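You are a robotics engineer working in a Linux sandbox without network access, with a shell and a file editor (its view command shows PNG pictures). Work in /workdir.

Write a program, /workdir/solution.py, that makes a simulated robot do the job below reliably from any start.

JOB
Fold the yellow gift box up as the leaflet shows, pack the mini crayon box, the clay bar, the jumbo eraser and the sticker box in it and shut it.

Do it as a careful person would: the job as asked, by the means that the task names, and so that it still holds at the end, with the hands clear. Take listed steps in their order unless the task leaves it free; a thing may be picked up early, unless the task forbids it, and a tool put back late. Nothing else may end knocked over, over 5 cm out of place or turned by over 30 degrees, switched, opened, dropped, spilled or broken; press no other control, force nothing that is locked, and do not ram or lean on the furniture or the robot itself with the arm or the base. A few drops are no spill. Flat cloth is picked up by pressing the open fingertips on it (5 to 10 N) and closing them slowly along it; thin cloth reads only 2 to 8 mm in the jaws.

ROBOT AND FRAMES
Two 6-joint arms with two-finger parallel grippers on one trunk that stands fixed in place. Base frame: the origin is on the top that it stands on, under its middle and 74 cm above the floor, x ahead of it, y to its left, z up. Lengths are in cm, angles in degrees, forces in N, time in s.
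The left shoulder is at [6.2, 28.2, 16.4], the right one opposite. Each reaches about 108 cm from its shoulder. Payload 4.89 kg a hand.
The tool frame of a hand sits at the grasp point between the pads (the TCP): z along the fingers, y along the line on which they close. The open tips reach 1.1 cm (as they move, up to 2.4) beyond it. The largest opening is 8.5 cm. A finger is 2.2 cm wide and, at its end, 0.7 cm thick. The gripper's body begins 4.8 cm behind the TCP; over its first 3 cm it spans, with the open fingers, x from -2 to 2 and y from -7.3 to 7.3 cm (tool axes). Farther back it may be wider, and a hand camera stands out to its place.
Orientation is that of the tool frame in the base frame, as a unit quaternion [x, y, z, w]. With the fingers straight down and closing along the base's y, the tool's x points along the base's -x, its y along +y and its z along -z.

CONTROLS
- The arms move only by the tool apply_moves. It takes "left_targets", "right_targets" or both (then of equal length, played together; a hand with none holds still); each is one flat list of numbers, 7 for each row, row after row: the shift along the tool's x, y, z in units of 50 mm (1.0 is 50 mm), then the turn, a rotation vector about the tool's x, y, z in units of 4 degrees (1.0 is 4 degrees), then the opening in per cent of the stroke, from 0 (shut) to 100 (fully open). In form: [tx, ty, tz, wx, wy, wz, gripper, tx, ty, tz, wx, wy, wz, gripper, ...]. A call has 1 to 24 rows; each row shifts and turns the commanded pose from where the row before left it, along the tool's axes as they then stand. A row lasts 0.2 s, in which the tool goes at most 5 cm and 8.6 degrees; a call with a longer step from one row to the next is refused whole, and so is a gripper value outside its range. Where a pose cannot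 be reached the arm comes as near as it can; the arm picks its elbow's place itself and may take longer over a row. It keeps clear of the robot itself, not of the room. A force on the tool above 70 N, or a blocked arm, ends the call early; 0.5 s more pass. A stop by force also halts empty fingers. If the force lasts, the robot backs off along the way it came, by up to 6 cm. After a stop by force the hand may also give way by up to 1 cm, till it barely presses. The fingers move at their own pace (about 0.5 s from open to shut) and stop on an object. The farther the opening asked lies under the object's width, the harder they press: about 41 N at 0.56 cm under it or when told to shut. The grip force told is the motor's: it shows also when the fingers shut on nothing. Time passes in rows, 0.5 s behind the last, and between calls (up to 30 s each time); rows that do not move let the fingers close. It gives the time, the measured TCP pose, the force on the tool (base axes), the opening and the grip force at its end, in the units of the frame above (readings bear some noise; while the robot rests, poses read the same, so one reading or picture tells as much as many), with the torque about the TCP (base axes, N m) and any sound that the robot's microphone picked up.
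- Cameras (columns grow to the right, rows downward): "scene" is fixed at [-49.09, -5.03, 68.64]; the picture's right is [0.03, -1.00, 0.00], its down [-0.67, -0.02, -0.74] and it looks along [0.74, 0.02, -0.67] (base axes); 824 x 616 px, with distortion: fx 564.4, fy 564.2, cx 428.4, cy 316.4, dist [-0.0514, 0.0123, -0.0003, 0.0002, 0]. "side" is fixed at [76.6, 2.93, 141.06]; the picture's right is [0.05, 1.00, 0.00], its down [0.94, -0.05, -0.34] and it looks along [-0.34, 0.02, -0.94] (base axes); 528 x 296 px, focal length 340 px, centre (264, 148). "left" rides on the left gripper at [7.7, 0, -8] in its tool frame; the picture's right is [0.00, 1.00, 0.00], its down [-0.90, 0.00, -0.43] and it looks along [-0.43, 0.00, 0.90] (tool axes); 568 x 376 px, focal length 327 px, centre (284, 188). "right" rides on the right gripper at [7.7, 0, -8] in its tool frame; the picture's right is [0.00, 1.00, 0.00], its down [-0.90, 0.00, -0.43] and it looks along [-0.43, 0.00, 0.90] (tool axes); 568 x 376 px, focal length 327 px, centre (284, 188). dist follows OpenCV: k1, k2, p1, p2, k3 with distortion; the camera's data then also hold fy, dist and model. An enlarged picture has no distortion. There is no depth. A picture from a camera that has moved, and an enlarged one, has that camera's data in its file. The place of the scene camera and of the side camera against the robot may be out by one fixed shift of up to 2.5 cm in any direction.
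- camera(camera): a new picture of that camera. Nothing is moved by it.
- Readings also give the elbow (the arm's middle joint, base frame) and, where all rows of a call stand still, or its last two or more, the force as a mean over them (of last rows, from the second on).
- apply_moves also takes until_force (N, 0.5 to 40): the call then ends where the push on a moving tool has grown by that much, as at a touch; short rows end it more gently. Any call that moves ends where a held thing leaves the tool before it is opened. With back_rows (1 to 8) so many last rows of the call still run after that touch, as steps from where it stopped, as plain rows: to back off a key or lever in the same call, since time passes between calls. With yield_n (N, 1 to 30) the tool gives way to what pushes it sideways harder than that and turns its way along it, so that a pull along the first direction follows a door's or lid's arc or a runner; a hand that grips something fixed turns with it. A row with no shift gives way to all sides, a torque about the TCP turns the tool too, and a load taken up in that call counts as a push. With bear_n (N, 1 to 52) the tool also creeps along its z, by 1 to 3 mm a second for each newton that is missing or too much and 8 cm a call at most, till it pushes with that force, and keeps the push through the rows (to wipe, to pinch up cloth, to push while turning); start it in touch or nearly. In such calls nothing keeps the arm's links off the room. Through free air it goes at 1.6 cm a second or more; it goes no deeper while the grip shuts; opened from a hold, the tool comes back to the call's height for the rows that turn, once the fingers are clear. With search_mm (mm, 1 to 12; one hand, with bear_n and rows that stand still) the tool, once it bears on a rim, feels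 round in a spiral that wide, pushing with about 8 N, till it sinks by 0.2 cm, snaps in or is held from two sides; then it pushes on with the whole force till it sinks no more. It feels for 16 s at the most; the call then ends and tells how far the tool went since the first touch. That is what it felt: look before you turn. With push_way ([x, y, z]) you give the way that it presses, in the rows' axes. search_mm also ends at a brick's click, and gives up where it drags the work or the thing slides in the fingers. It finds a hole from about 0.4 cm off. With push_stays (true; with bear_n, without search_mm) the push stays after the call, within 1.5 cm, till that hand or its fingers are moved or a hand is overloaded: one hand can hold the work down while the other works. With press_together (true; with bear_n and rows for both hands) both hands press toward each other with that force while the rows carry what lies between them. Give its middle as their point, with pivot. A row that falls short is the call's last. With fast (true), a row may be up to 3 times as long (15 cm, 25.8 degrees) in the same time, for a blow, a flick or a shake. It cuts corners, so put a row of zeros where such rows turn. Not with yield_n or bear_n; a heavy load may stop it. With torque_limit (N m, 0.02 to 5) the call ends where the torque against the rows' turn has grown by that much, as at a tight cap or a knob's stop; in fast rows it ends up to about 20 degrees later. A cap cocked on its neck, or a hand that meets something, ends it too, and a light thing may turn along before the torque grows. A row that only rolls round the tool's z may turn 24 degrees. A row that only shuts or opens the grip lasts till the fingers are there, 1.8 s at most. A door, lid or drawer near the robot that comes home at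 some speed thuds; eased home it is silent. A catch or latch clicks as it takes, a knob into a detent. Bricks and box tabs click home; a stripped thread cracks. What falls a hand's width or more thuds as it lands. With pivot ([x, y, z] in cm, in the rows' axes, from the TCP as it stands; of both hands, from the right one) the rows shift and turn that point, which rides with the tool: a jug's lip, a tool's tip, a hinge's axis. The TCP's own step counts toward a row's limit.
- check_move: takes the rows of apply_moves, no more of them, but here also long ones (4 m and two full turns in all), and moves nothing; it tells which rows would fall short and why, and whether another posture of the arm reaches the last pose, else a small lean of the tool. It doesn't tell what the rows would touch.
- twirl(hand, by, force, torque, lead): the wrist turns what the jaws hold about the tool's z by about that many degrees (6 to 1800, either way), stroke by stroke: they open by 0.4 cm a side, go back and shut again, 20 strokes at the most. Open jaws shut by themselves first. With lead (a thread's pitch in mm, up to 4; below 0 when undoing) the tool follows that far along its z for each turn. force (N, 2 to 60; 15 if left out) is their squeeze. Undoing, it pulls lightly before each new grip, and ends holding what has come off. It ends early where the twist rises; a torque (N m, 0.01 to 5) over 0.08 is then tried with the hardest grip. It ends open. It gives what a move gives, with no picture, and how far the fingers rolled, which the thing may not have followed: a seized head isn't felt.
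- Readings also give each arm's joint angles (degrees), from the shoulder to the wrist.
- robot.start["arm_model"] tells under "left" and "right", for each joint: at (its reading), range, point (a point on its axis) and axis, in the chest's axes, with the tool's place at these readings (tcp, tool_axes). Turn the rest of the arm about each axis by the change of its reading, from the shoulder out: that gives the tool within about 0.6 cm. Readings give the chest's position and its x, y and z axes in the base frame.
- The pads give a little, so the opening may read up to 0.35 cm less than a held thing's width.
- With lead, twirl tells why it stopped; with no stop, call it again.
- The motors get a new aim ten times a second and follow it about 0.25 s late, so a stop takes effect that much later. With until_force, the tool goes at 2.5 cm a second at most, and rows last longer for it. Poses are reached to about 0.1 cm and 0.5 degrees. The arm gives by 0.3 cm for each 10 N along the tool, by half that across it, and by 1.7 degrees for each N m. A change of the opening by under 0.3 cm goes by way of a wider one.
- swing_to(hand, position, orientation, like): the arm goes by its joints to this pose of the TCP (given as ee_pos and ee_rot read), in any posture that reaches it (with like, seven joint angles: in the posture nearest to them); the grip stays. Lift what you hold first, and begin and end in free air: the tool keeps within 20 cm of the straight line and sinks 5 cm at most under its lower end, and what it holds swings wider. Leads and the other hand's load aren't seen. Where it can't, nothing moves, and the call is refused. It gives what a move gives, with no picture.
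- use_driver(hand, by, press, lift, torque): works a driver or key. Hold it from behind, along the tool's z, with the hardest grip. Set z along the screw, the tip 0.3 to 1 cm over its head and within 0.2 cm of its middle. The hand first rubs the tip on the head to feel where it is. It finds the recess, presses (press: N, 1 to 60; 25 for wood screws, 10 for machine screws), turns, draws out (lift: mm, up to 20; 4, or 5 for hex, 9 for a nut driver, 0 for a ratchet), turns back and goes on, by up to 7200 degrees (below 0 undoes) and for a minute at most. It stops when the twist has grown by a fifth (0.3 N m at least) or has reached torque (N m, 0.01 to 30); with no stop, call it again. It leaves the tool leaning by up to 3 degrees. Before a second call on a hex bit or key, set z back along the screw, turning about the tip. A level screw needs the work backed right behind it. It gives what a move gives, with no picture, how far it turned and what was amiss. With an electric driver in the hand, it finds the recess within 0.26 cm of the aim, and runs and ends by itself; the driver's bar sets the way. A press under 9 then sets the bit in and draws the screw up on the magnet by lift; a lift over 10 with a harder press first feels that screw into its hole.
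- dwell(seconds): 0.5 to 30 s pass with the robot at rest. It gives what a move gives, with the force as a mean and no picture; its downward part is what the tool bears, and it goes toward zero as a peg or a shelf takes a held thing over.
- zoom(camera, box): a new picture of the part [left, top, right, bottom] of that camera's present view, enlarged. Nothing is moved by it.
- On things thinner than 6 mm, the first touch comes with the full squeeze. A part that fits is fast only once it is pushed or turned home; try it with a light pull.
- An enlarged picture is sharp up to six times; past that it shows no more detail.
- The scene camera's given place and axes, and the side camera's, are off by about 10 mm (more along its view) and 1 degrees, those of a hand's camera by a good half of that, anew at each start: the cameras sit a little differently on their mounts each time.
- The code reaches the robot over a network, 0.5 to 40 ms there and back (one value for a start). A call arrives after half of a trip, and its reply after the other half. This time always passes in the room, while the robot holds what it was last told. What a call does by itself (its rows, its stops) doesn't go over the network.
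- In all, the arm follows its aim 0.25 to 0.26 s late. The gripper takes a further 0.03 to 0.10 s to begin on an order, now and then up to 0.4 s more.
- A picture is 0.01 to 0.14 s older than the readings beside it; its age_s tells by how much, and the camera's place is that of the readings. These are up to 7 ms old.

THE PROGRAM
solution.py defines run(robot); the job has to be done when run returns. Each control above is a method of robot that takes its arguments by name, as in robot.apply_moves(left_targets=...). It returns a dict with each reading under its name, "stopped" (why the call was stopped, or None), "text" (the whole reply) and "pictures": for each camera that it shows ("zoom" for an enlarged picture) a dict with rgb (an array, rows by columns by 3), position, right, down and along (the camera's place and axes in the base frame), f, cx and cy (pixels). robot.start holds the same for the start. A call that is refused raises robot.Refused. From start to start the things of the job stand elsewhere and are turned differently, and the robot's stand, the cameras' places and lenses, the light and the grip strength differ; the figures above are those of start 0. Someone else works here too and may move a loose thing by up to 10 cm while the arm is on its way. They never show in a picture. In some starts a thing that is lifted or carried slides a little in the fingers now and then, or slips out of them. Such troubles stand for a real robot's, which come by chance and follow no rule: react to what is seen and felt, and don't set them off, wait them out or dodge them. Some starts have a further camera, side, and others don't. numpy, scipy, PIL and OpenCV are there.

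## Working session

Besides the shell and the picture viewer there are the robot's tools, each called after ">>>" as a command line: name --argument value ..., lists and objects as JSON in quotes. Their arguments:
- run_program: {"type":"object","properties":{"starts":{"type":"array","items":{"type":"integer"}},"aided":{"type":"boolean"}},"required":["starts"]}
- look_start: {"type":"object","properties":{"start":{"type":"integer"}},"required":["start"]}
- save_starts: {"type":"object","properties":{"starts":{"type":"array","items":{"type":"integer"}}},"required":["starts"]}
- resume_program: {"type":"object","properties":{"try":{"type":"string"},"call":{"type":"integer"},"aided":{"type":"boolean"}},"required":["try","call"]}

Start 0 reads:
time: 0.0
left_ee_pos: [59.1, 29.52, 30.11]
left_ee_rot: [0.0, 1.0, 0.0, 0.0]
left_ft_force: [0.3, 0.3, -0.2]
left_wrist_torque: [-0.04, -0.01, 0.0]
left_finger_gap: 8.52
left_finger_force: 0.1
left_joint angles: [-1.0, 5.3, 0.0, 91.1, 96.4, 90.0, -1.0]
left_elbow: [10.35, 41.53, 58.73]
right_ee_pos: [63.59, -35.85, 29.9]
right_ee_rot: [0.0, 1.0, 0.0, 0.0]
right_ft_force: [-0.4, 0.4, -0.4]
right_wrist_torque: [0.01, -0.01, -0.03]
right_finger_gap: 8.54
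right_finger_force: 0.0
right_joint angles: [-7.3, 10.0, 0.0, 86.1, 96.1, 90.0, -7.3]
right_elbow: [13.39, -42.35, 58.17]
chest position: [-0.02, -0.01, 16.39]
chest axes: [[1.0, 0.0, 0.0], [0.0, 1.0, 0.0], [0.0, 0.0, 1.0]]
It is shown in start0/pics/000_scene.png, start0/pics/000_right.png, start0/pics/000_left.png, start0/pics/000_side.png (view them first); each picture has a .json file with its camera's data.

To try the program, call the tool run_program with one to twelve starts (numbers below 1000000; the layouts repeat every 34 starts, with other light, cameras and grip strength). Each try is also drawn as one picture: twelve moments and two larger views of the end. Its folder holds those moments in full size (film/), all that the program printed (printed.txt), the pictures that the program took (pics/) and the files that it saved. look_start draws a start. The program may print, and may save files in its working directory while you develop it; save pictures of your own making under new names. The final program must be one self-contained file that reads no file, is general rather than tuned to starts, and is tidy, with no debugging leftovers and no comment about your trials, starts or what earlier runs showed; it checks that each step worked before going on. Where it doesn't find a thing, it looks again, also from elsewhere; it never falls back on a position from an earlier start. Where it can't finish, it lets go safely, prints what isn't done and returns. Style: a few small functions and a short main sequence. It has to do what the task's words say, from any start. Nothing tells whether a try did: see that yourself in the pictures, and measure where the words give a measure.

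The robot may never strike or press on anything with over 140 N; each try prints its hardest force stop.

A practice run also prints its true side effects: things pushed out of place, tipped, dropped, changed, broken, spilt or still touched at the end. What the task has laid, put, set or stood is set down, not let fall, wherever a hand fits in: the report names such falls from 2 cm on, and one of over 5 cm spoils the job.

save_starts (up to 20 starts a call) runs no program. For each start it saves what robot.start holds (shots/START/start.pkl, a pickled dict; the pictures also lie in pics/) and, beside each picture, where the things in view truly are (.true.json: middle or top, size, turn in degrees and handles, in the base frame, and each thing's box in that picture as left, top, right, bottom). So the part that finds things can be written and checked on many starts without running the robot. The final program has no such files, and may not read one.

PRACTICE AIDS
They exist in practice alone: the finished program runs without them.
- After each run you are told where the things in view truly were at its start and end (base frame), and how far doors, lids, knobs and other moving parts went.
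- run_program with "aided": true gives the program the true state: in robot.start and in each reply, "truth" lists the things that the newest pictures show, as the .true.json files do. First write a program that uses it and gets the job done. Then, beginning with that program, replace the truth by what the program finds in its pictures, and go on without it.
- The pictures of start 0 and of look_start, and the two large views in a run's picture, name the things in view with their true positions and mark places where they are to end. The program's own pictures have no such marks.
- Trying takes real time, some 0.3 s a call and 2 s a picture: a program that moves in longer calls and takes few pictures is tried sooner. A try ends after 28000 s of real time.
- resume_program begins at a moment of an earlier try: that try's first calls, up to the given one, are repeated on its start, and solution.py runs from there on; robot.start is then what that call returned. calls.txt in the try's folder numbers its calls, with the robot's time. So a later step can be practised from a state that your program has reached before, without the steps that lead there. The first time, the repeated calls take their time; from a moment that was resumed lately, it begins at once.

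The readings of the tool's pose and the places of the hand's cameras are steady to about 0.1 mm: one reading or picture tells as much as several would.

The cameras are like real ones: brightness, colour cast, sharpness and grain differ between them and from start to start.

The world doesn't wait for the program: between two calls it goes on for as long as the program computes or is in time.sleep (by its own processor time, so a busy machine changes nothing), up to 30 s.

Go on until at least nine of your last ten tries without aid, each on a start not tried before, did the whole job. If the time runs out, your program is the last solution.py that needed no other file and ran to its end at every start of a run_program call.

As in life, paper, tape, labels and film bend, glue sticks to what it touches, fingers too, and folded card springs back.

```bash
cd /workdir; ls -laR . | head -60; cat start0/pics/*.json
```

```text
.:
total 16
drwxr-xr-x  4 agent agent 4096 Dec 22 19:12 .
drwxr-xr-x 22 root  root  4096 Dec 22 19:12 ..
drwxr-xr-x  2 agent agent 4096 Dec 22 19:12 pics
drwxr-xr-x  3 agent agent 4096 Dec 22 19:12 start0

./pics:
total 8
drwxr-xr-x 2 agent agent 4096 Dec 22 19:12 .
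drwxr-xr-x 4 agent agent 4096 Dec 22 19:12 ..

./start0:
total 12
drwxr-xr-x 3 agent agent 4096 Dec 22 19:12 .
drwxr-xr-x 4 agent agent 4096 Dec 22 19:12 ..
drwxr-xr-x 2 agent agent 4096 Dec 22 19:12 pics

./start0/pics:
total 1364
drwxr-xr-x 2 agent agent   4096 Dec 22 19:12 .
drwxr-xr-x 3 agent agent   4096 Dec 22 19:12 ..
-rw-r--r-- 1 agent agent    194 Jan  1  1970 000_left.json
-rw-r--r-- 1 agent agent 272600 Jan  1  1970 000_left.png
-rw-r--r-- 1 agent agent    195 Jan  1  1970 000_right.json
-rw-r--r-- 1 agent agent 245917 Jan  1  1970 000_right.png
-rw-r--r-- 1 agent agent    275 Jan  1  1970 000_scene.json
-rw-r--r-- 1 agent agent 602302 Jan  1  1970 000_scene.png
-rw-r--r-- 1 agent agent    191 Jan  1  1970 000_side.json
-rw-r--r-- 1 agent agent 238621 Jan  1  1970 000_side.png
{"position": [51.48, 29.56, 37.99], "right": [0.0008, 1.0, -0.0006], "down": [0.9022, -0.0005, 0.4311], "along": [0.4311, -0.0008, -0.9022], "f": 326.7, "cx": 284.0, "cy": 188.0, "age_s": 0.032}{"position": [55.88, -35.85, 37.96], "right": [0.0006, 1.0, -0.0006], "down": [0.9021, -0.0003, 0.4314], "along": [0.4314, -0.0008, -0.9021], "f": 326.7, "cx": 284.0, "cy": 188.0, "age_s": 0.043}{"position": [-49.09, -5.03, 68.64], "right": [0.0288, -0.9996, 0.0], "down": [-0.6673, -0.0193, -0.7446], "along": [0.7443, 0.0215, -0.6675], "f": 564.4, "cx": 428.4, "cy": 316.4, "fy": 564.2, "dist": [-0.0514, 0.0123, -0.0003, 0.0002, 0], "model": "radial", "age_s": 0.051}{"position": [76.6, 2.93, 141.06], "right": [0.0505, 0.9987, 0.0], "down": [0.9408, -0.0476, -0.3357], "along": [-0.3353, 0.017, -0.942], "f": 340.5, "cx": 264.0, "cy": 148.0, "age_s": 0.023}
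```

View /workdir/start0/pics/000_scene.png

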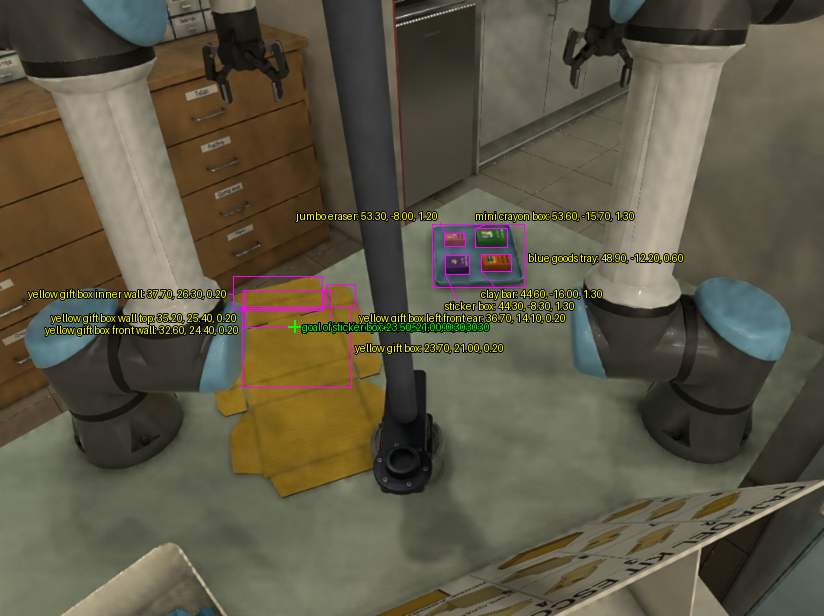

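View /workdir/start0/pics/000_right.png

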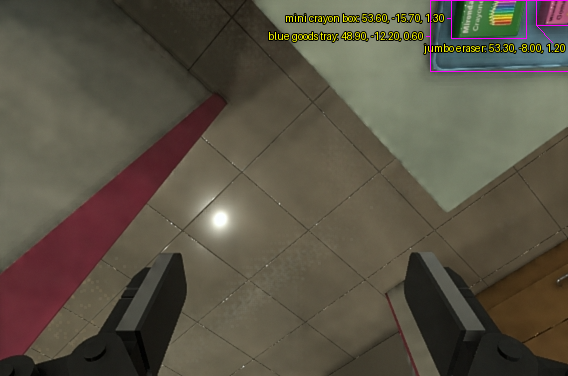

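View /workdir/start0/pics/000_left.png

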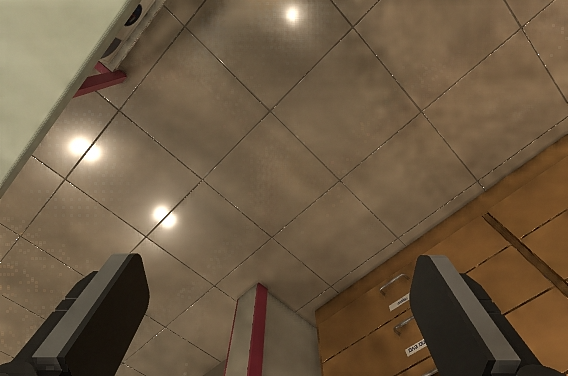

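View /workdir/start0/pics/000_side.png

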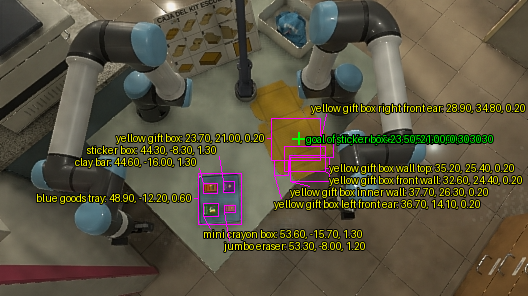

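>>> save_starts --starts '[0,1,2,3,4,5,6,7,8,9,10,11,12,13,14,15,16,17,18,19]'

```text
shots/0: start.pkl, pics/000_scene.true.json, pics/000_right.true.json, pics/000_left.true.json, pics/000_side.true.json
shots/1: start.pkl, pics/000_scene.true.json, pics/000_right.true.json, pics/000_left.true.json, pics/000_side.true.json
shots/2: start.pkl, pics/000_scene.true.json, pics/000_right.true.json, pics/000_left.true.json, pics/000_side.true.json
shots/3: start.pkl, pics/000_scene.true.json, pics/000_right.true.json, pics/000_left.true.json, pics/000_side.true.json
shots/4: start.pkl, pics/000_scene.true.json, pics/000_right.true.json, pics/000_left.true.json, pics/000_side.true.json
shots/5: start.pkl, pics/000_scene.true.json, pics/000_right.true.json, pics/000_left.true.json, pics/000_side.true.json
shots/6: start.pkl, pics/000_scene.true.json, pics/000_right.true.json, pics/000_left.true.json, pics/000_side.true.json
shots/7: start.pkl, pics/000_scene.true.json, pics/000_right.true.json, pics/000_left.true.json, pics/000_side.true.json
shots/8: start.pkl, pics/000_scene.true.json, pics/000_right.true.json, pics/000_left.true.json, pics/000_side.true.json
shots/9: start.pkl, pics/000_scene.true.json, pics/000_right.true.json, pics/000_left.true.json, pics/000_side.true.json
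shots/10: start.pkl, pics/000_scene.true.json, pics/000_right.true.json, pics/000_left.true.json, pics/000_side.true.json
shots/11: start.pkl, pics/000_scene.true.json, pics/000_right.true.json, pics/000_left.true.json, pics/000_side.true.json
shots/12: start.pkl, pics/000_scene.true.json, pics/000_right.true.json, pics/000_left.true.json, pics/000_side.true.json
shots/13: start.pkl, pics/000_scene.true.json, pics/000_right.true.json, pics/000_left.true.json, pics/000_side.true.json
shots/14: start.pkl, pics/000_scene.true.json, pics/000_right.true.json, pics/000_left.true.json, pics/000_side.true.json
shots/15: start.pkl, pics/000_scene.true.json, pics/000_right.true.json, pics/000_left.true.json, pics/000_side.true.json
shots/16: start.pkl, pics/000_scene.true.json, pics/000_right.true.json, pics/000_left.true.json, pics/000_side.true.json
shots/17: start.pkl, pics/000_scene.true.json, pics/000_right.true.json, pics/000_left.true.json, pics/000_side.true.json
shots/18: start.pkl, pics/000_scene.true.json, pics/000_right.true.json, pics/000_left.true.json, pics/000_side.true.json
shots/19: start.pkl, pics/000_scene.true.json, pics/000_right.true.json, pics/000_left.true.json, pics/000_side.true.json
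```

>>> look_start --start 1

```text
time: 0.0
left_ee_pos: [61.11, 34.18, 31.31]
left_ee_rot: [0.0, 1.0, 0.0, 0.0]
left_ft_force: [-0.4, 0.3, -0.4]
left_wrist_torque: [-0.01, 0.03, -0.02]
left_finger_gap: 8.54
left_finger_force: 0.1
left_joint angles: [-5.9, 6.7, 0.0, 87.8, 94.5, 90.0, -5.9]
left_elbow: [10.98, 41.93, 58.62]
right_ee_pos: [54.25, -14.28, 26.91]
right_ee_rot: [0.0, 1.0, 0.0, 0.0]
right_ft_force: [0.3, -0.3, -0.1]
right_wrist_torque: [0.01, 0.03, -0.02]
right_finger_gap: 8.53
right_finger_force: 0.0
right_joint angles: [15.9, 7.5, 0.0, 93.5, 100.9, 90.0, 15.9]
right_elbow: [11.01, -39.94, 58.17]
chest position: [-0.01, -0.0, 16.42]
chest axes: [[1.0, 0.0, 0.0], [0.0, 1.0, 0.0], [0.0, 0.0, 1.0]]
pictures: runs/002_start1/pics/000_scene.png, runs/002_start1/pics/000_right.png, runs/002_start1/pics/000_left.png, runs/002_start1/pics/000_side.png
```

```bash
cd /workdir; ls shots/0 shots/0/pics; cat shots/0/pics/000_scene.true.json; echo; cat shots/0/pics/000_side.true.json; python3 -c "
import pickle
d=pickle.load(open('shots/0/start.pkl','rb'))
for k,v in d.items():
    if k=='pictures':
        for c,p in v.items(): print(c,{a:(b if a!='rgb' else b.shape) for a,b in p.items()})
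    else: print(k,v)
"; nproc; free -g; python3 -V; pip list 2>/dev/null
```

```text
shots/0:
pics
start.pkl

shots/0/pics:
000_left.json
000_left.png
000_left.true.json
000_right.json
000_right.png
000_right.true.json
000_scene.json
000_scene.png
000_scene.true.json
000_side.json
000_side.png
000_side.true.json
{"time_s": 0.0, "things": [{"name": "yellow gift box", "centre": [23.7, 21.0, 0.2], "size": [17.3, 14.3, 0.3], "yaw": 111.0, "tilt": 0, "foot_top_z": [0.0, 0.3], "box": [242, 306, 351, 387]}, {"name": "mini crayon box", "centre": [53.6, -15.7, 1.3], "size": [4.5, 6.0, 1.8], "yaw": -178.0, "tilt": 0, "foot_top_z": [0.4, 2.2], "box": [475, 228, 507, 247]}, {"name": "yellow gift box inside", "top": [23.5, 21.0, 0.3], "size": [14.6, 10.6], "yaw": 111.0}, {"name": "clay bar", "centre": [44.6, -16.0, 1.3], "size": [3.2, 5.5, 1.8], "yaw": -178.0, "tilt": 0, "foot_top_z": [0.4, 2.2], "box": [481, 254, 511, 271]}, {"name": "jumbo eraser", "centre": [53.3, -8.0, 1.2], "size": [2.6, 4.2, 1.6], "yaw": -178.0, "tilt": 0, "foot_top_z": [0.4, 2.0], "box": [444, 233, 465, 246]}, {"name": "sticker box", "centre": [44.3, -8.3, 1.3], "size": [4.0, 4.5, 1.7], "yaw": -178.0, "tilt": 0, "foot_top_z": [0.4, 2.1], "box": [445, 255, 469, 274]}, {"name": "yellow gift box inner wall", "centre": [37.7, 26.3, 0.2], "handles": [[39.2, 26.9, 0.2]], "moves": "turns", "axis": [0.35, -0.94, 0.0], "pivot": [35.5, 25.5, 0.2], "now": -0.0, "shut_open": [90.0, 0.0], "box": [233, 276, 322, 308]}, {"name": "yellow gift box wall top", "centre": [35.2, 25.4, 0.2], "moves": "turns", "axis": [0.35, -0.94, 0.0], "pivot": [34.9, 25.3, 0.2], "now": -0.0, "shut_open": [90.0, 0.0], "box": [243, 290, 323, 310]}, {"name": "yellow gift box front wall", "centre": [32.6, 24.4, 0.2], "moves": "turns", "axis": [0.35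, -0.94, 0.0], "pivot": [30.4, 23.6, 0.2], "now": -0.0, "shut_open": [90.0, 0.0], "box": [245, 290, 331, 327]}, {"name": "yellow gift box left front ear", "centre": [36.7, 14.1, 0.2], "handles": [[38.5, 15.9, 0.2]], "moves": "turns", "axis": [0.35, -0.94, 0.0], "pivot": [34.0, 13.0, 0.2], "now": -0.0, "shut_open": [90.0, 0.0], "box": [326, 284, 355, 306]}, {"name": "blue goods tray", "centre": [48.9, -12.2, 0.6], "size": [20.0, 17.0, 1.2], "yaw": -178.0, "tilt": 0, "foot_top_z": [0.0, 1.2], "box": [432, 224, 524, 287]}, {"name": "yellow gift box right front ear", "centre": [28.9, 34.8, 0.2], "handles": [[31.2, 35.2, 0.2]], "moves": "turns", "axis": [0.35, -0.94, 0.0], "pivot": [26.1, 33.8, 0.2], "now": -0.0, "shut_open": [90.0, 0.0]}]}
{"time_s": 0.0, "things": [{"name": "yellow gift box", "centre": [23.7, 21.0, 0.2], "size": [17.3, 14.3, 0.3], "yaw": 111.0, "tilt": 0, "foot_top_z": [0.0, 0.3], "box": [271, 118, 320, 160]}, {"name": "mini crayon box", "centre": [53.6, -15.7, 1.3], "size": [4.5, 6.0, 1.8], "yaw": -178.0, "tilt": 0, "foot_top_z": [0.4, 2.2], "box": [203, 203, 218, 216]}, {"name": "yellow gift box inside", "top": [23.5, 21.0, 0.3], "size": [14.6, 10.6], "yaw": 111.0}, {"name": "clay bar", "centre": [44.6, -16.0, 1.3], "size": [3.2, 5.5, 1.8], "yaw": -178.0, "tilt": 0, "foot_top_z": [0.4, 2.2], "box": [203, 183, 217, 193]}, {"name": "jumbo eraser", "centre": [53.3, -8.0, 1.2], "size": [2.6, 4.2, 1.6], "yaw": -178.0, "tilt": 0, "foot_top_z": [0.4, 2.0], "box": [224, 205, 235, 212]}, {"name": "sticker box", "centre": [44.3, -8.3, 1.3], "size": [4.0, 4.5, 1.7], "yaw": -178.0, "tilt": 0, "foot_top_z": [0.4, 2.1], "box": [223, 181, 234, 192]}, {"name": "yellow gift box inner wall", "centre": [37.7, 26.3, 0.2], "handles": [[39.2, 26.9, 0.2]], "moves": "turns", "axis":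 [0.35, -0.94, 0.0], "pivot": [35.5, 25.5, 0.2], "now": -0.0, "shut_open": [90.0, 0.0], "box": [290, 157, 329, 181]}, {"name": "yellow gift box wall top", "centre": [35.2, 25.4, 0.2], "moves": "turns", "axis": [0.35, -0.94, 0.0], "pivot": [34.9, 25.3, 0.2], "now": -0.0, "shut_open": [90.0, 0.0], "box": [289, 155, 325, 171]}, {"name": "yellow gift box front wall", "centre": [32.6, 24.4, 0.2], "moves": "turns", "axis": [0.35, -0.94, 0.0], "pivot": [30.4, 23.6, 0.2], "now": -0.0, "shut_open": [90.0, 0.0], "box": [284, 146, 325, 171]}, {"name": "yellow gift box left front ear", "centre": [36.7, 14.1, 0.2], "handles": [[38.5, 15.9, 0.2]], "moves": "turns", "axis": [0.35, -0.94, 0.0], "pivot": [34.0, 13.0, 0.2], "now": -0.0, "shut_open": [90.0, 0.0], "box": [274, 160, 288, 175]}, {"name": "blue goods tray", "centre": [48.9, -12.2, 0.6], "size": [20.0, 17.0, 1.2], "yaw": -178.0, "tilt": 0, "foot_top_z": [0.0, 1.2], "box": [198, 173, 241, 224]}, {"name": "yellow gift box right front ear", "centre": [28.9, 34.8, 0.2], "handles": [[31.2, 35.2, 0.2]], "moves": "turns", "axis": [0.35, -0.94, 0.0], "pivot": [26.1, 33.8, 0.2], "now": -0.0, "shut_open": [90.0, 0.0], "box": [320, 141, 333, 157]}]}stopped None
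text time: 0.0
left_ee_pos: [59.1, 29.52, 30.11]
left_ee_rot: [0.0, 1.0, 0.0, 0.0]
left_ft_force: [0.3, 0.3, -0.2]
left_wrist_torque: [-0.04, -0.01, 0.0]
left_finger_gap: 8.52
left_finger_force: 0.1
left_joint angles: [-1.0, 5.3, 0.0, 91.1, 96.4, 90.0, -1.0]
left_elbow: [10.35, 41.53, 58.73]
right_ee_pos: [63.59, -35.85, 29.9]
right_ee_rot: [0.0, 1.0, 0.0, 0.0]
right_ft_force: [-0.4, 0.4, -0.4]
right_wrist_torque: [0.01, -0.01, -0.03]
right_finger_gap: 8.54
right_finger_force: 0.0
right_joint angles: [-7.3, 10.0, 0.0, 86.1, 96.1, 90.0, -7.3]
right_elbow: [13.39, -42.35, 58.17]
chest position: [-0.02, -0.01, 16.39]
chest axes: [[1.0, 0.0, 0.0], [0.0, 1.0, 0.0], [0.0, 0.0, 1.0]]
time 0.0
left_ee_pos [59.1, 29.52, 30.11]
left_ee_rot [0.0, 1.0, 0.0, 0.0]
left_ft_force [0.3, 0.3, -0.2]
left_wrist_torque [-0.04, -0.01, 0.0]
left_finger_gap 8.52
left_finger_force 0.1
left_joint angles [-1.0, 5.3, 0.0, 91.1, 96.4, 90.0, -1.0]
left_elbow [10.35, 41.53, 58.73]
right_ee_pos [63.59, -35.85, 29.9]
right_ee_rot [0.0, 1.0, 0.0, 0.0]
right_ft_force [-0.4, 0.4, -0.4]
right_wrist_torque [0.01, -0.01, -0.03]
right_finger_gap 8.54
right_finger_force 0.0
right_joint angles [-7.3, 10.0, 0.0, 86.1, 96.1, 90.0, -7.3]
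right_elbow [13.39, -42.35, 58.17]
chest position [-0.02, -0.01, 16.39]
chest axes [[1.0, 0.0, 0.0], [0.0, 1.0, 0.0], [0.0, 0.0, 1.0]]
scene {'position': array([-49.09,  -5.03,  68.64]), 'right': array([ 0.0288, -0.9996,  0.    ]), 'down': array([-0.6673, -0.0193, -0.7446]), 'along': array([ 0.7443,  0.0215, -0.6675]), 'f': 564.4, 'cx': 428.4, 'cy': 316.4, 'fy': 564.2, 'dist': array([-0.0514,  0.0123, -0.0003,  0.0002,  0.    ]), 'model': 'radial', 'age_s': 0.051, 'rgb': (616, 824, 3)}
right {'position': array([ 55.88, -35.85,  37.96]), 'right': array([ 6.e-04,  1.e+00, -6.e-04]), 'down': array([ 9.021e-01, -3.000e-04,  4.314e-01]), 'along': array([ 4.314e-01, -8.000e-04, -9.021e-01]), 'f': 326.7, 'cx': 284.0, 'cy': 188.0, 'age_s': 0.043, 'rgb': (376, 568, 3)}
left {'position': array([51.48, 29.56, 37.99]), 'right': array([ 8.e-04,  1.e+00, -6.e-04]), 'down': array([ 9.022e-01, -5.000e-04,  4.311e-01]), 'along': array([ 4.311e-01, -8.000e-04, -9.022e-01]), 'f': 326.7, 'cx': 284.0, 'cy': 188.0, 'age_s': 0.032, 'rgb': (376, 568, 3)}
side {'position': array([ 76.6 ,   2.93, 141.06]), 'right': array([0.0505, 0.9987, 0.    ]), 'down': array([ 0.9408, -0.0476, -0.3357]), 'along': array([-0.3353,  0.017 , -0.942 ]), 'f': 340.5, 'cx': 264.0, 'cy': 148.0, 'age_s': 0.023, 'rgb': (296, 528, 3)}
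arm_model {'left': {'at': [-1.0, 5.33, 0.0, 91.11, 96.43, 90.0, -1.0], 'range': [[-170.0, 170.0], [-95.0, 112.0], [0.0, 0.0], [2.0, 164.0], [-66.0, 273.0], [-170.0, 170.0], [-175.0, 175.0]], 'point': [[6.0, 42.0, 0.0], [6.24, 28.2, 0.0], [6.24, 28.2, 0.0], [9.96, 41.37, 42.32], [48.9, 42.05, 37.93], [49.13, 29.35, 37.93], [59.12, 29.53, 27.93]], 'axis': [[0.0, 0.0, -1.0], [-0.0175, 0.9998, 0.0], [0.0, 0.0, 0.0], [-0.0175, 0.9998, 0.0], [0.0175, -0.9998, 0.0], [0.9998, 0.0175, -0.0001], [0.0, 0.0001, 1.0]], 'slides': [False, False, False, False, False, False, False], 'tcp': [59.12, 29.52, 13.72], 'tool_axes': [[-1.0, -0.0001, 0.0], [-0.0001, 1.0, -0.0001], [0.0, -0.0001, -1.0]]}, 'right': {'at': [-7.31, 9.97, 0.0, 86.1, 96.08, 90.0, -7.31], 'range': [[-170.0, 170.0], [-95.0, 112.0], [0.0, 0.0], [2.0, 164.0], [-66.0, 273.0], [-170.0, 170.0], [-175.0, 175.0]], 'point': [[6.0, -42.0, 0.0], [7.76, -28.31, 0.0], [7.76, -28.31, 0.0], [13.39, -42.24, 41.86], [52.05, -47.2, 37.72], [53.67, -34.6, 37.72], [63.59, -35.87, 27.72]], 'axis': [[0.0, 0.0, 1.0], [0.1272, 0.9919, 0.0], [0.0, 0.0, 0.0], [0.1272, 0.9919, 0.0], [-0.1272, -0.9919, 0.0], [-0.9919, 0.1272, -0.0002], [0.0002, 0.0, -1.0]], 'slides': [False, False, False, False, False, False, False], 'tcp': [63.59, -35.87, 13.51], 'tool_axes': [[-1.0, 0.0, -0.0002], [0.0, 1.0, 0.0], [0.0002, 0.0, -1.0]]}}
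2
               total        used        free      shared  buff/cache   available
Mem:               3           0           3           0           0           3
Swap:              0           0           0
Python 3.13.15
```

View /workdir/runs/002_start1/pics/000_scene.png

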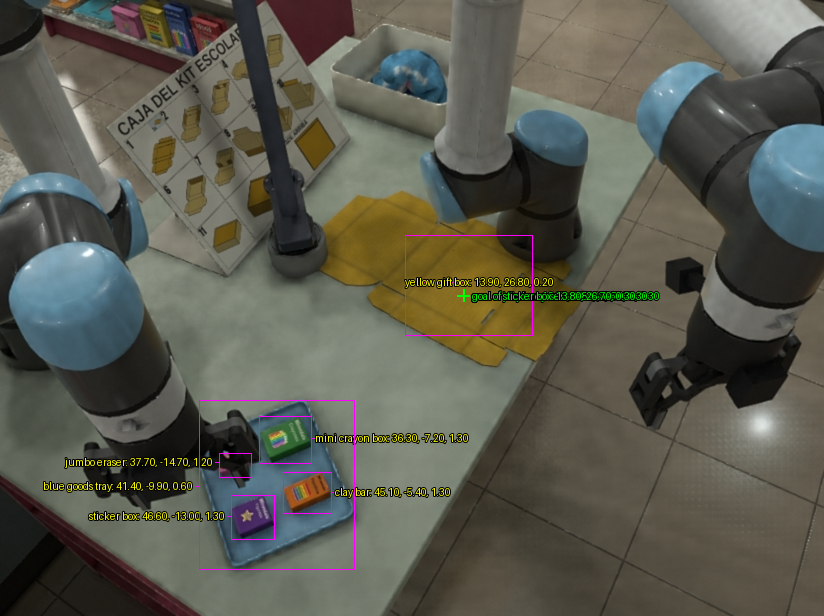

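View /workdir/runs/002_start1/pics/000_side.png

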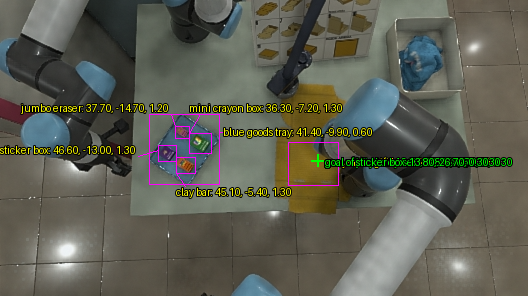

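>>> save_starts --starts '[20,21,22,23,24,25,26,27,28,29,30,31,32,33,34,35,36,37,38,39]'

```text
shots/20: start.pkl, pics/000_scene.true.json, pics/000_right.true.json, pics/000_left.true.json, pics/000_side.true.json
shots/21: start.pkl, pics/000_scene.true.json, pics/000_right.true.json, pics/000_left.true.json, pics/000_side.true.json
shots/22: start.pkl, pics/000_scene.true.json, pics/000_right.true.json, pics/000_left.true.json, pics/000_side.true.json
shots/23: start.pkl, pics/000_scene.true.json, pics/000_right.true.json, pics/000_left.true.json, pics/000_side.true.json
shots/24: start.pkl, pics/000_scene.true.json, pics/000_right.true.json, pics/000_left.true.json, pics/000_side.true.json
shots/25: start.pkl, pics/000_scene.true.json, pics/000_right.true.json, pics/000_left.true.json, pics/000_side.true.json
shots/26: start.pkl, pics/000_scene.true.json, pics/000_right.true.json, pics/000_left.true.json, pics/000_side.true.json
shots/27: start.pkl, pics/000_scene.true.json, pics/000_right.true.json, pics/000_left.true.json, pics/000_side.true.json
shots/28: start.pkl, pics/000_scene.true.json, pics/000_right.true.json, pics/000_left.true.json, pics/000_side.true.json
shots/29: start.pkl, pics/000_scene.true.json, pics/000_right.true.json, pics/000_left.true.json, pics/000_side.true.json
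shots/30: start.pkl, pics/000_scene.true.json, pics/000_right.true.json, pics/000_left.true.json, pics/000_side.true.json
shots/31: start.pkl, pics/000_scene.true.json, pics/000_right.true.json, pics/000_left.true.json, pics/000_side.true.json
shots/32: start.pkl, pics/000_scene.true.json, pics/000_right.true.json, pics/000_left.true.json, pics/000_side.true.json
shots/33: start.pkl, pics/000_scene.true.json, pics/000_right.true.json, pics/000_left.true.json, pics/000_side.true.json
shots/34: start.pkl, pics/000_scene.true.json, pics/000_right.true.json, pics/000_left.true.json, pics/000_side.true.json
shots/35: start.pkl, pics/000_scene.true.json, pics/000_right.true.json, pics/000_left.true.json, pics/000_side.true.json
shots/36: start.pkl, pics/000_scene.true.json, pics/000_right.true.json, pics/000_left.true.json, pics/000_side.true.json
shots/37: start.pkl, pics/000_scene.true.json, pics/000_right.true.json, pics/000_left.true.json, pics/000_side.true.json
shots/38: start.pkl, pics/000_scene.true.json, pics/000_right.true.json, pics/000_left.true.json, pics/000_side.true.json
shots/39: start.pkl, pics/000_scene.true.json, pics/000_right.true.json, pics/000_left.true.json, pics/000_side.true.json
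```

```bash
cd /workdir; cat > survey.py <<'E'
import pickle,json,glob,os,cv2,numpy as np
for s in range(40):
    if not os.path.exists(f'shots/{s}/start.pkl'): continue
    d=pickle.load(open(f'shots/{s}/start.pkl','rb'))
    T={}
    for f in glob.glob(f'shots/{s}/pics/*.true.json'):
        for t in json.load(open(f))['things']: T[t['name']]=t
    b=T.get('yellow gift box',{}); tr=T.get('blue goods tray',{})
    p=d['pictures']
    print(s,'box',b.get('centre'),b.get('size'),b.get('yaw'),'tray',tr.get('centre'),tr.get('yaw'),'cam',p['scene']['position'],p['scene']['rgb'].shape,round(p['scene']['f']),'side' in p, 'sh',d['arm_model']['left']['point'][0],d['chest position'], p['left']['rgb'].shape,p['left']['f'],[k for k in T if k not in('yellow gift box','mini crayon box','yellow gift box inside','clay bar','jumbo eraser','sticker box','blue goods tray') and 'yellow' not in k])
for k in range(0,36,6):
    ims=[]
    for s in range(k,k+6):
        im=cv2.imread(f'shots/{s}/pics/000_scene.png'); im=cv2.resize(im,(660,493)); cv2.putText(im,str(s),(10,30),0,1,(0,0,255),2); ims.append(im)
    cv2.imwrite(f'pics/sheet{k}.png',np.vstack([np.hstack(ims[:3]),np.hstack(ims[3:])]))
E
python3 survey.py
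```

```text
0 box [23.7, 21.0, 0.2] [17.3, 14.3, 0.3] 111.0 tray [48.9, -12.2, 0.6] -178.0 cam [-49.09  -5.03  68.64] (616, 824, 3) 564 True sh [6.0, 42.0, 0.0] [-0.02, -0.01, 16.39] (376, 568, 3) 326.7 []
1 box [13.9, 26.8, 0.2] [17.3, 14.3, 0.3] 130.0 tray [41.4, -9.9, 0.6] 11.0 cam [89.96  1.52 90.88] (616, 824, 3) 711 True sh [6.0, 42.0, 0.0] [-0.01, -0.0, 16.42] (376, 568, 3) 326.7 []
2 box [15.7, 20.4, 0.2] [17.3, 14.3, 0.3] 168.0 tray [44.0, -2.4, 0.6] 81.0 cam [ 18.93 140.16 118.86] (616, 824, 3) 800 True sh [6.0, 42.0, 0.0] [-0.02, 0.02, 16.4] (376, 568, 3) 326.7 []
3 box [12.2, 18.9, 0.2] [17.3, 14.3, 0.3] 118.0 tray [32.6, 2.3, 0.6] 14.0 cam [133.16   4.82  77.45] (616, 824, 3) 800 True sh [6.0, 42.0, 0.0] [-0.0, 0.01, 16.41] (376, 568, 3) 326.7 []
4 box [12.1, 16.3, 0.2] [17.3, 14.3, 0.3] 169.0 tray [30.8, -11.8, 0.6] 62.0 cam [98.13 -0.77 91.9 ] (616, 824, 3) 740 True sh [6.0, 42.0, 0.0] [0.0, -0.02, 16.42] (376, 568, 3) 326.7 []
5 box [13.1, 13.1, 0.2] [17.3, 14.3, 0.3] 115.0 tray [39.0, -3.8, 0.6] 4.0 cam [134.4  -14.78 112.31] (616, 824, 3) 800 True sh [6.0, 42.0, 0.0] [-0.02, -0.02, 16.4] (376, 568, 3) 326.7 []
6 box [7.2, 17.1, 0.2] [17.3, 14.3, 0.3] 149.0 tray [27.8, 1.9, 0.6] 134.0 cam [-57.99  17.84  64.67] (616, 824, 3) 593 True sh [6.0, 42.0, 0.0] [0.0, -0.01, 16.4] (376, 568, 3) 326.7 []
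7 box [4.9, 23.0, 0.2] [17.3, 14.3, 0.3] 141.0 tray [29.3, -8.0, 0.6] 90.0 cam [98.19  3.39 91.  ] (616, 824, 3) 787 True sh [6.0, 42.0, 0.0] [-0.0, -0.01, 16.4] (376, 568, 3) 326.7 []
8 box [13.9, 12.0, 0.2] [17.3, 14.3, 0.3] 138.0 tray [39.2, -4.7, 0.6] -88.0 cam [ 84.35 -13.48  87.82] (616, 824, 3) 742 True sh [6.0, 42.0, 0.0] [-0.0, -0.01, 16.41] (376, 568, 3) 326.7 []
9 box [16.8, 12.9, 0.2] [17.3, 14.3, 0.3] 159.0 tray [40.5, -2.7, 0.6] -150.0 cam [115.5    5.61  68.52] (616, 824, 3) 753 True sh [6.0, 42.0, 0.0] [-0.01, 0.01, 16.4] (376, 568, 3) 326.7 []
10 box [7.6, 17.4, 0.2] [17.3, 14.3, 0.3] 174.0 tray [34.4, 5.6, 0.6] 116.0 cam [156.7  -13.34 111.82] (616, 824, 3) 800 True sh [6.0, 42.0, 0.0] [0.0, -0.02, 16.4] (376, 568, 3) 326.7 []
11 box [14.2, 11.7, 0.2] [17.3, 14.3, 0.3] 150.0 tray [46.5, -2.7, 0.6] 125.0 cam [-27.15 -16.75  89.89] (616, 824, 3) 520 True sh [6.0, 42.0, 0.0] [0.0, -0.01, 16.4] (376, 568, 3) 326.7 []
12 box [22.7, 19.2, 0.2] [17.3, 14.3, 0.3] 127.0 tray [40.6, -17.9, 0.6] -128.0 cam [45.82 60.57 67.35] (616, 824, 3) 737 True sh [6.0, 42.0, 0.0] [0.0, -0.01, 16.39] (376, 568, 3) 326.7 []
13 box [18.0, 19.1, 0.2] [17.3, 14.3, 0.3] 96.0 tray [39.1, -13.4, 0.6] 180.0 cam [109.53 -24.06 111.24] (616, 824, 3) 800 True sh [6.0, 42.0, 0.0] [0.0, 0.0, 16.4] (376, 568, 3) 326.7 []
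14 box [13.9, 22.9, 0.2] [17.3, 14.3, 0.3] 139.0 tray [31.4, -8.9, 0.6] 44.0 cam [87.85  4.64 90.92] (616, 824, 3) 794 True sh [6.0, 42.0, 0.0] [0.02, -0.01, 16.4] (376, 568, 3) 326.7 []
15 box [13.9, 19.8, 0.2] [17.3, 14.3, 0.3] 130.0 tray [39.6, -12.4, 0.6] -117.0 cam [145.83 -17.12  98.09] (616, 824, 3) 800 True sh [6.0, 42.0, 0.0] [0.0, -0.0, 16.41] (376, 568, 3) 326.7 []
16 box [10.9, 14.8, 0.2] [17.3, 14.3, 0.3] 123.0 tray [39.0, -18.7, 0.6] 50.0 cam [102.66 -27.24  71.4 ] (616, 824, 3) 800 True sh [6.0, 42.0, 0.0] [-0.0, 0.0, 16.39] (376, 568, 3) 326.7 []
17 box [8.2, 17.5, 0.2] [17.3, 14.3, 0.3] 173.0 tray [40.2, -1.4, 0.6] 131.0 cam [101.72  14.2   89.49] (616, 824, 3) 800 True sh [6.0, 42.0, 0.0] [-0.01, 0.0, 16.38] (376, 568, 3) 326.7 []
18 box [14.7, 17.9, 0.2] [17.3, 14.3, 0.3] 98.0 tray [36.1, -13.2, 0.6] 6.0 cam [ 94.07 -10.64  66.36] (616, 824, 3) 800 True sh [6.0, 42.0, 0.0] [0.01, -0.0, 16.38] (376, 568, 3) 326.7 []
19 box [21.2, 7.2, 0.2] [17.3, 14.3, 0.3] 100.0 tray [55.6, -9.5, 0.6] -68.0 cam [-63.98  -3.4  107.49] (616, 824, 3) 713 True sh [6.0, 42.0, 0.0] [0.0, -0.01, 16.42] (376, 568, 3) 326.7 []
20 box [3.0, 22.3, 0.2] [17.3, 14.3, 0.3] 145.0 tray None None cam [ 87.44 -34.29  93.03] (616, 824, 3) 759 True sh [6.0, 42.0, 0.0] [0.02, -0.01, 16.39] (376, 568, 3) 326.7 []
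21 box [18.2, 24.7, 0.2] [17.3, 14.3, 0.3] 143.0 tray None None cam [114.1  -21.6   63.25] (616, 824, 3) 623 True sh [6.0, 42.0, 0.0] [0.0, -0.01, 16.38] (376, 568, 3) 326.7 []
22 box [12.9, 12.0, 0.2] [17.3, 14.3, 0.3] 108.0 tray [47.5, -6.7, 0.6] -66.0 cam [110.93 -10.24  77.42] (616, 824, 3) 800 True sh [6.0, 42.0, 0.0] [0.0, -0.02, 16.41] (376, 568, 3) 326.7 []
23 box [8.2, 16.1, 0.2] [17.3, 14.3, 0.3] 152.0 tray [30.9, -5.5, 0.6] -6.0 cam [ 93.   -15.46  95.05] (616, 824, 3) 714 True sh [6.0, 42.0, 0.0] [-0.0, 0.01, 16.41] (376, 568, 3) 326.7 []
24 box [2.2, 22.9, 0.2] [17.3, 14.3, 0.3] 140.0 tray [30.1, 0.0, 0.6] 80.0 cam [ 98.34 -13.35  63.28] (616, 824, 3) 689 True sh [6.0, 42.0, 0.0] [-0.02, 0.01, 16.41] (376, 568, 3) 326.7 []
25 box [15.9, 13.1, 0.2] [17.3, 14.3, 0.3] 156.0 tray None None cam [ 36.   154.34 101.6 ] (616, 824, 3) 800 True sh [6.0, 42.0, 0.0] [0.01, -0.0, 16.42] (376, 568, 3) 326.7 []
26 box [14.9, 18.6, 0.2] [17.3, 14.3, 0.3] 120.0 tray [35.7, -4.5, 0.6] 111.0 cam [99.01  0.55 91.96] (616, 824, 3) 773 True sh [6.0, 42.0, 0.0] [0.0, 0.0, 16.39] (376, 568, 3) 326.7 []
27 box [18.7, 21.8, 0.2] [17.3, 14.3, 0.3] 118.0 tray [45.5, -5.4, 0.6] 51.0 cam [151.08  -2.06  98.05] (616, 824, 3) 800 True sh [6.0, 42.0, 0.0] [0.02, 0.01, 16.38] (376, 568, 3) 326.7 []
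28 box [13.5, 19.2, 0.2] [17.3, 14.3, 0.3] 143.0 tray [40.9, -4.7, 0.6] -98.0 cam [-17.44 -50.81  68.05] (616, 824, 3) 669 True sh [6.0, 42.0, 0.0] [0.01, -0.01, 16.41] (376, 568, 3) 326.7 []
29 box [8.0, 16.6, 0.2] [17.3, 14.3, 0.3] 76.0 tray [27.5, -7.5, 0.6] -39.0 cam [85.61 -5.57 93.99] (616, 824, 3) 800 True sh [6.0, 42.0, 0.0] [0.0, 0.0, 16.39] (376, 568, 3) 326.7 []
30 box [11.1, 23.8, 0.2] [17.3, 14.3, 0.3] 121.0 tray [22.5, 0.1, 0.6] -55.0 cam [74.41 14.18 90.12] (616, 824, 3) 800 True sh [6.0, 42.0, 0.0] [0.01, -0.01, 16.4] (376, 568, 3) 326.7 []
31 box [2.8, 22.7, 0.2] [17.3, 14.3, 0.3] 156.0 tray [31.2, -9.2, 0.6] -81.0 cam [-45.65  -2.77  70.65] (616, 824, 3) 591 True sh [6.0, 42.0, 0.0] [0.02, -0.0, 16.4] (376, 568, 3) 326.7 []
32 box [22.5, 18.0, 0.2] [17.3, 14.3, 0.3] 156.0 tray [38.2, -8.2, 0.6] -140.0 cam [ 32.51 184.74 142.38] (616, 824, 3) 800 True sh [6.0, 42.0, 0.0] [-0.01, -0.01, 16.39] (376, 568, 3) 326.7 []
33 box [6.9, 19.4, 0.2] [17.3, 14.3, 0.3] 129.0 tray None None cam [156.32 -54.8   99.99] (616, 824, 3) 800 True sh [6.0, 42.0, 0.0] [-0.01, 0.0, 16.4] (376, 568, 3) 326.7 []
34 box [23.7, 21.0, 0.2] [17.3, 14.3, 0.3] 111.0 tray [48.9, -12.2, 0.6] -178.0 cam [39.33 70.09 69.03] (616, 824, 3) 650 True sh [6.0, 42.0, 0.0] [0.01, 0.01, 16.37] (376, 568, 3) 326.7 []
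35 box [13.9, 26.8, 0.2] [17.3, 14.3, 0.3] 130.0 tray [41.4, -9.9, 0.6] 11.0 cam [132.68 -12.35  98.37] (616, 824, 3) 800 True sh [6.0, 42.0, 0.0] [0.0, -0.01, 16.38] (376, 568, 3) 326.7 []
36 box [15.7, 20.4, 0.2] [17.3, 14.3, 0.3] 168.0 tray [44.0, -2.4, 0.6] 81.0 cam [ 18.59 148.65 114.15] (616, 824, 3) 800 True sh [6.0, 42.0, 0.0] [0.01, 0.01, 16.4] (376, 568, 3) 326.7 []
37 box [12.2, 18.9, 0.2] [17.3, 14.3, 0.3] 118.0 tray [32.6, 2.3, 0.6] 14.0 cam [99.62 28.68 62.81] (616, 824, 3) 800 True sh [6.0, 42.0, 0.0] [0.0, -0.01, 16.39] (376, 568, 3) 326.7 []
38 box [12.1, 16.3, 0.2] [17.3, 14.3, 0.3] 169.0 tray None None cam [ 88.75 -16.49  89.49] (616, 824, 3) 800 True sh [6.0, 42.0, 0.0] [0.02, 0.01, 16.39] (376, 568, 3) 326.7 []
39 box [13.1, 13.1, 0.2] [17.3, 14.3, 0.3] 115.0 tray [39.0, -3.8, 0.6] 4.0 cam [ 82.58 -43.76  99.83] (616, 824, 3) 800 True sh [6.0, 42.0, 0.0] [-0.02, -0.01, 16.4] (376, 568, 3) 326.7 []
```

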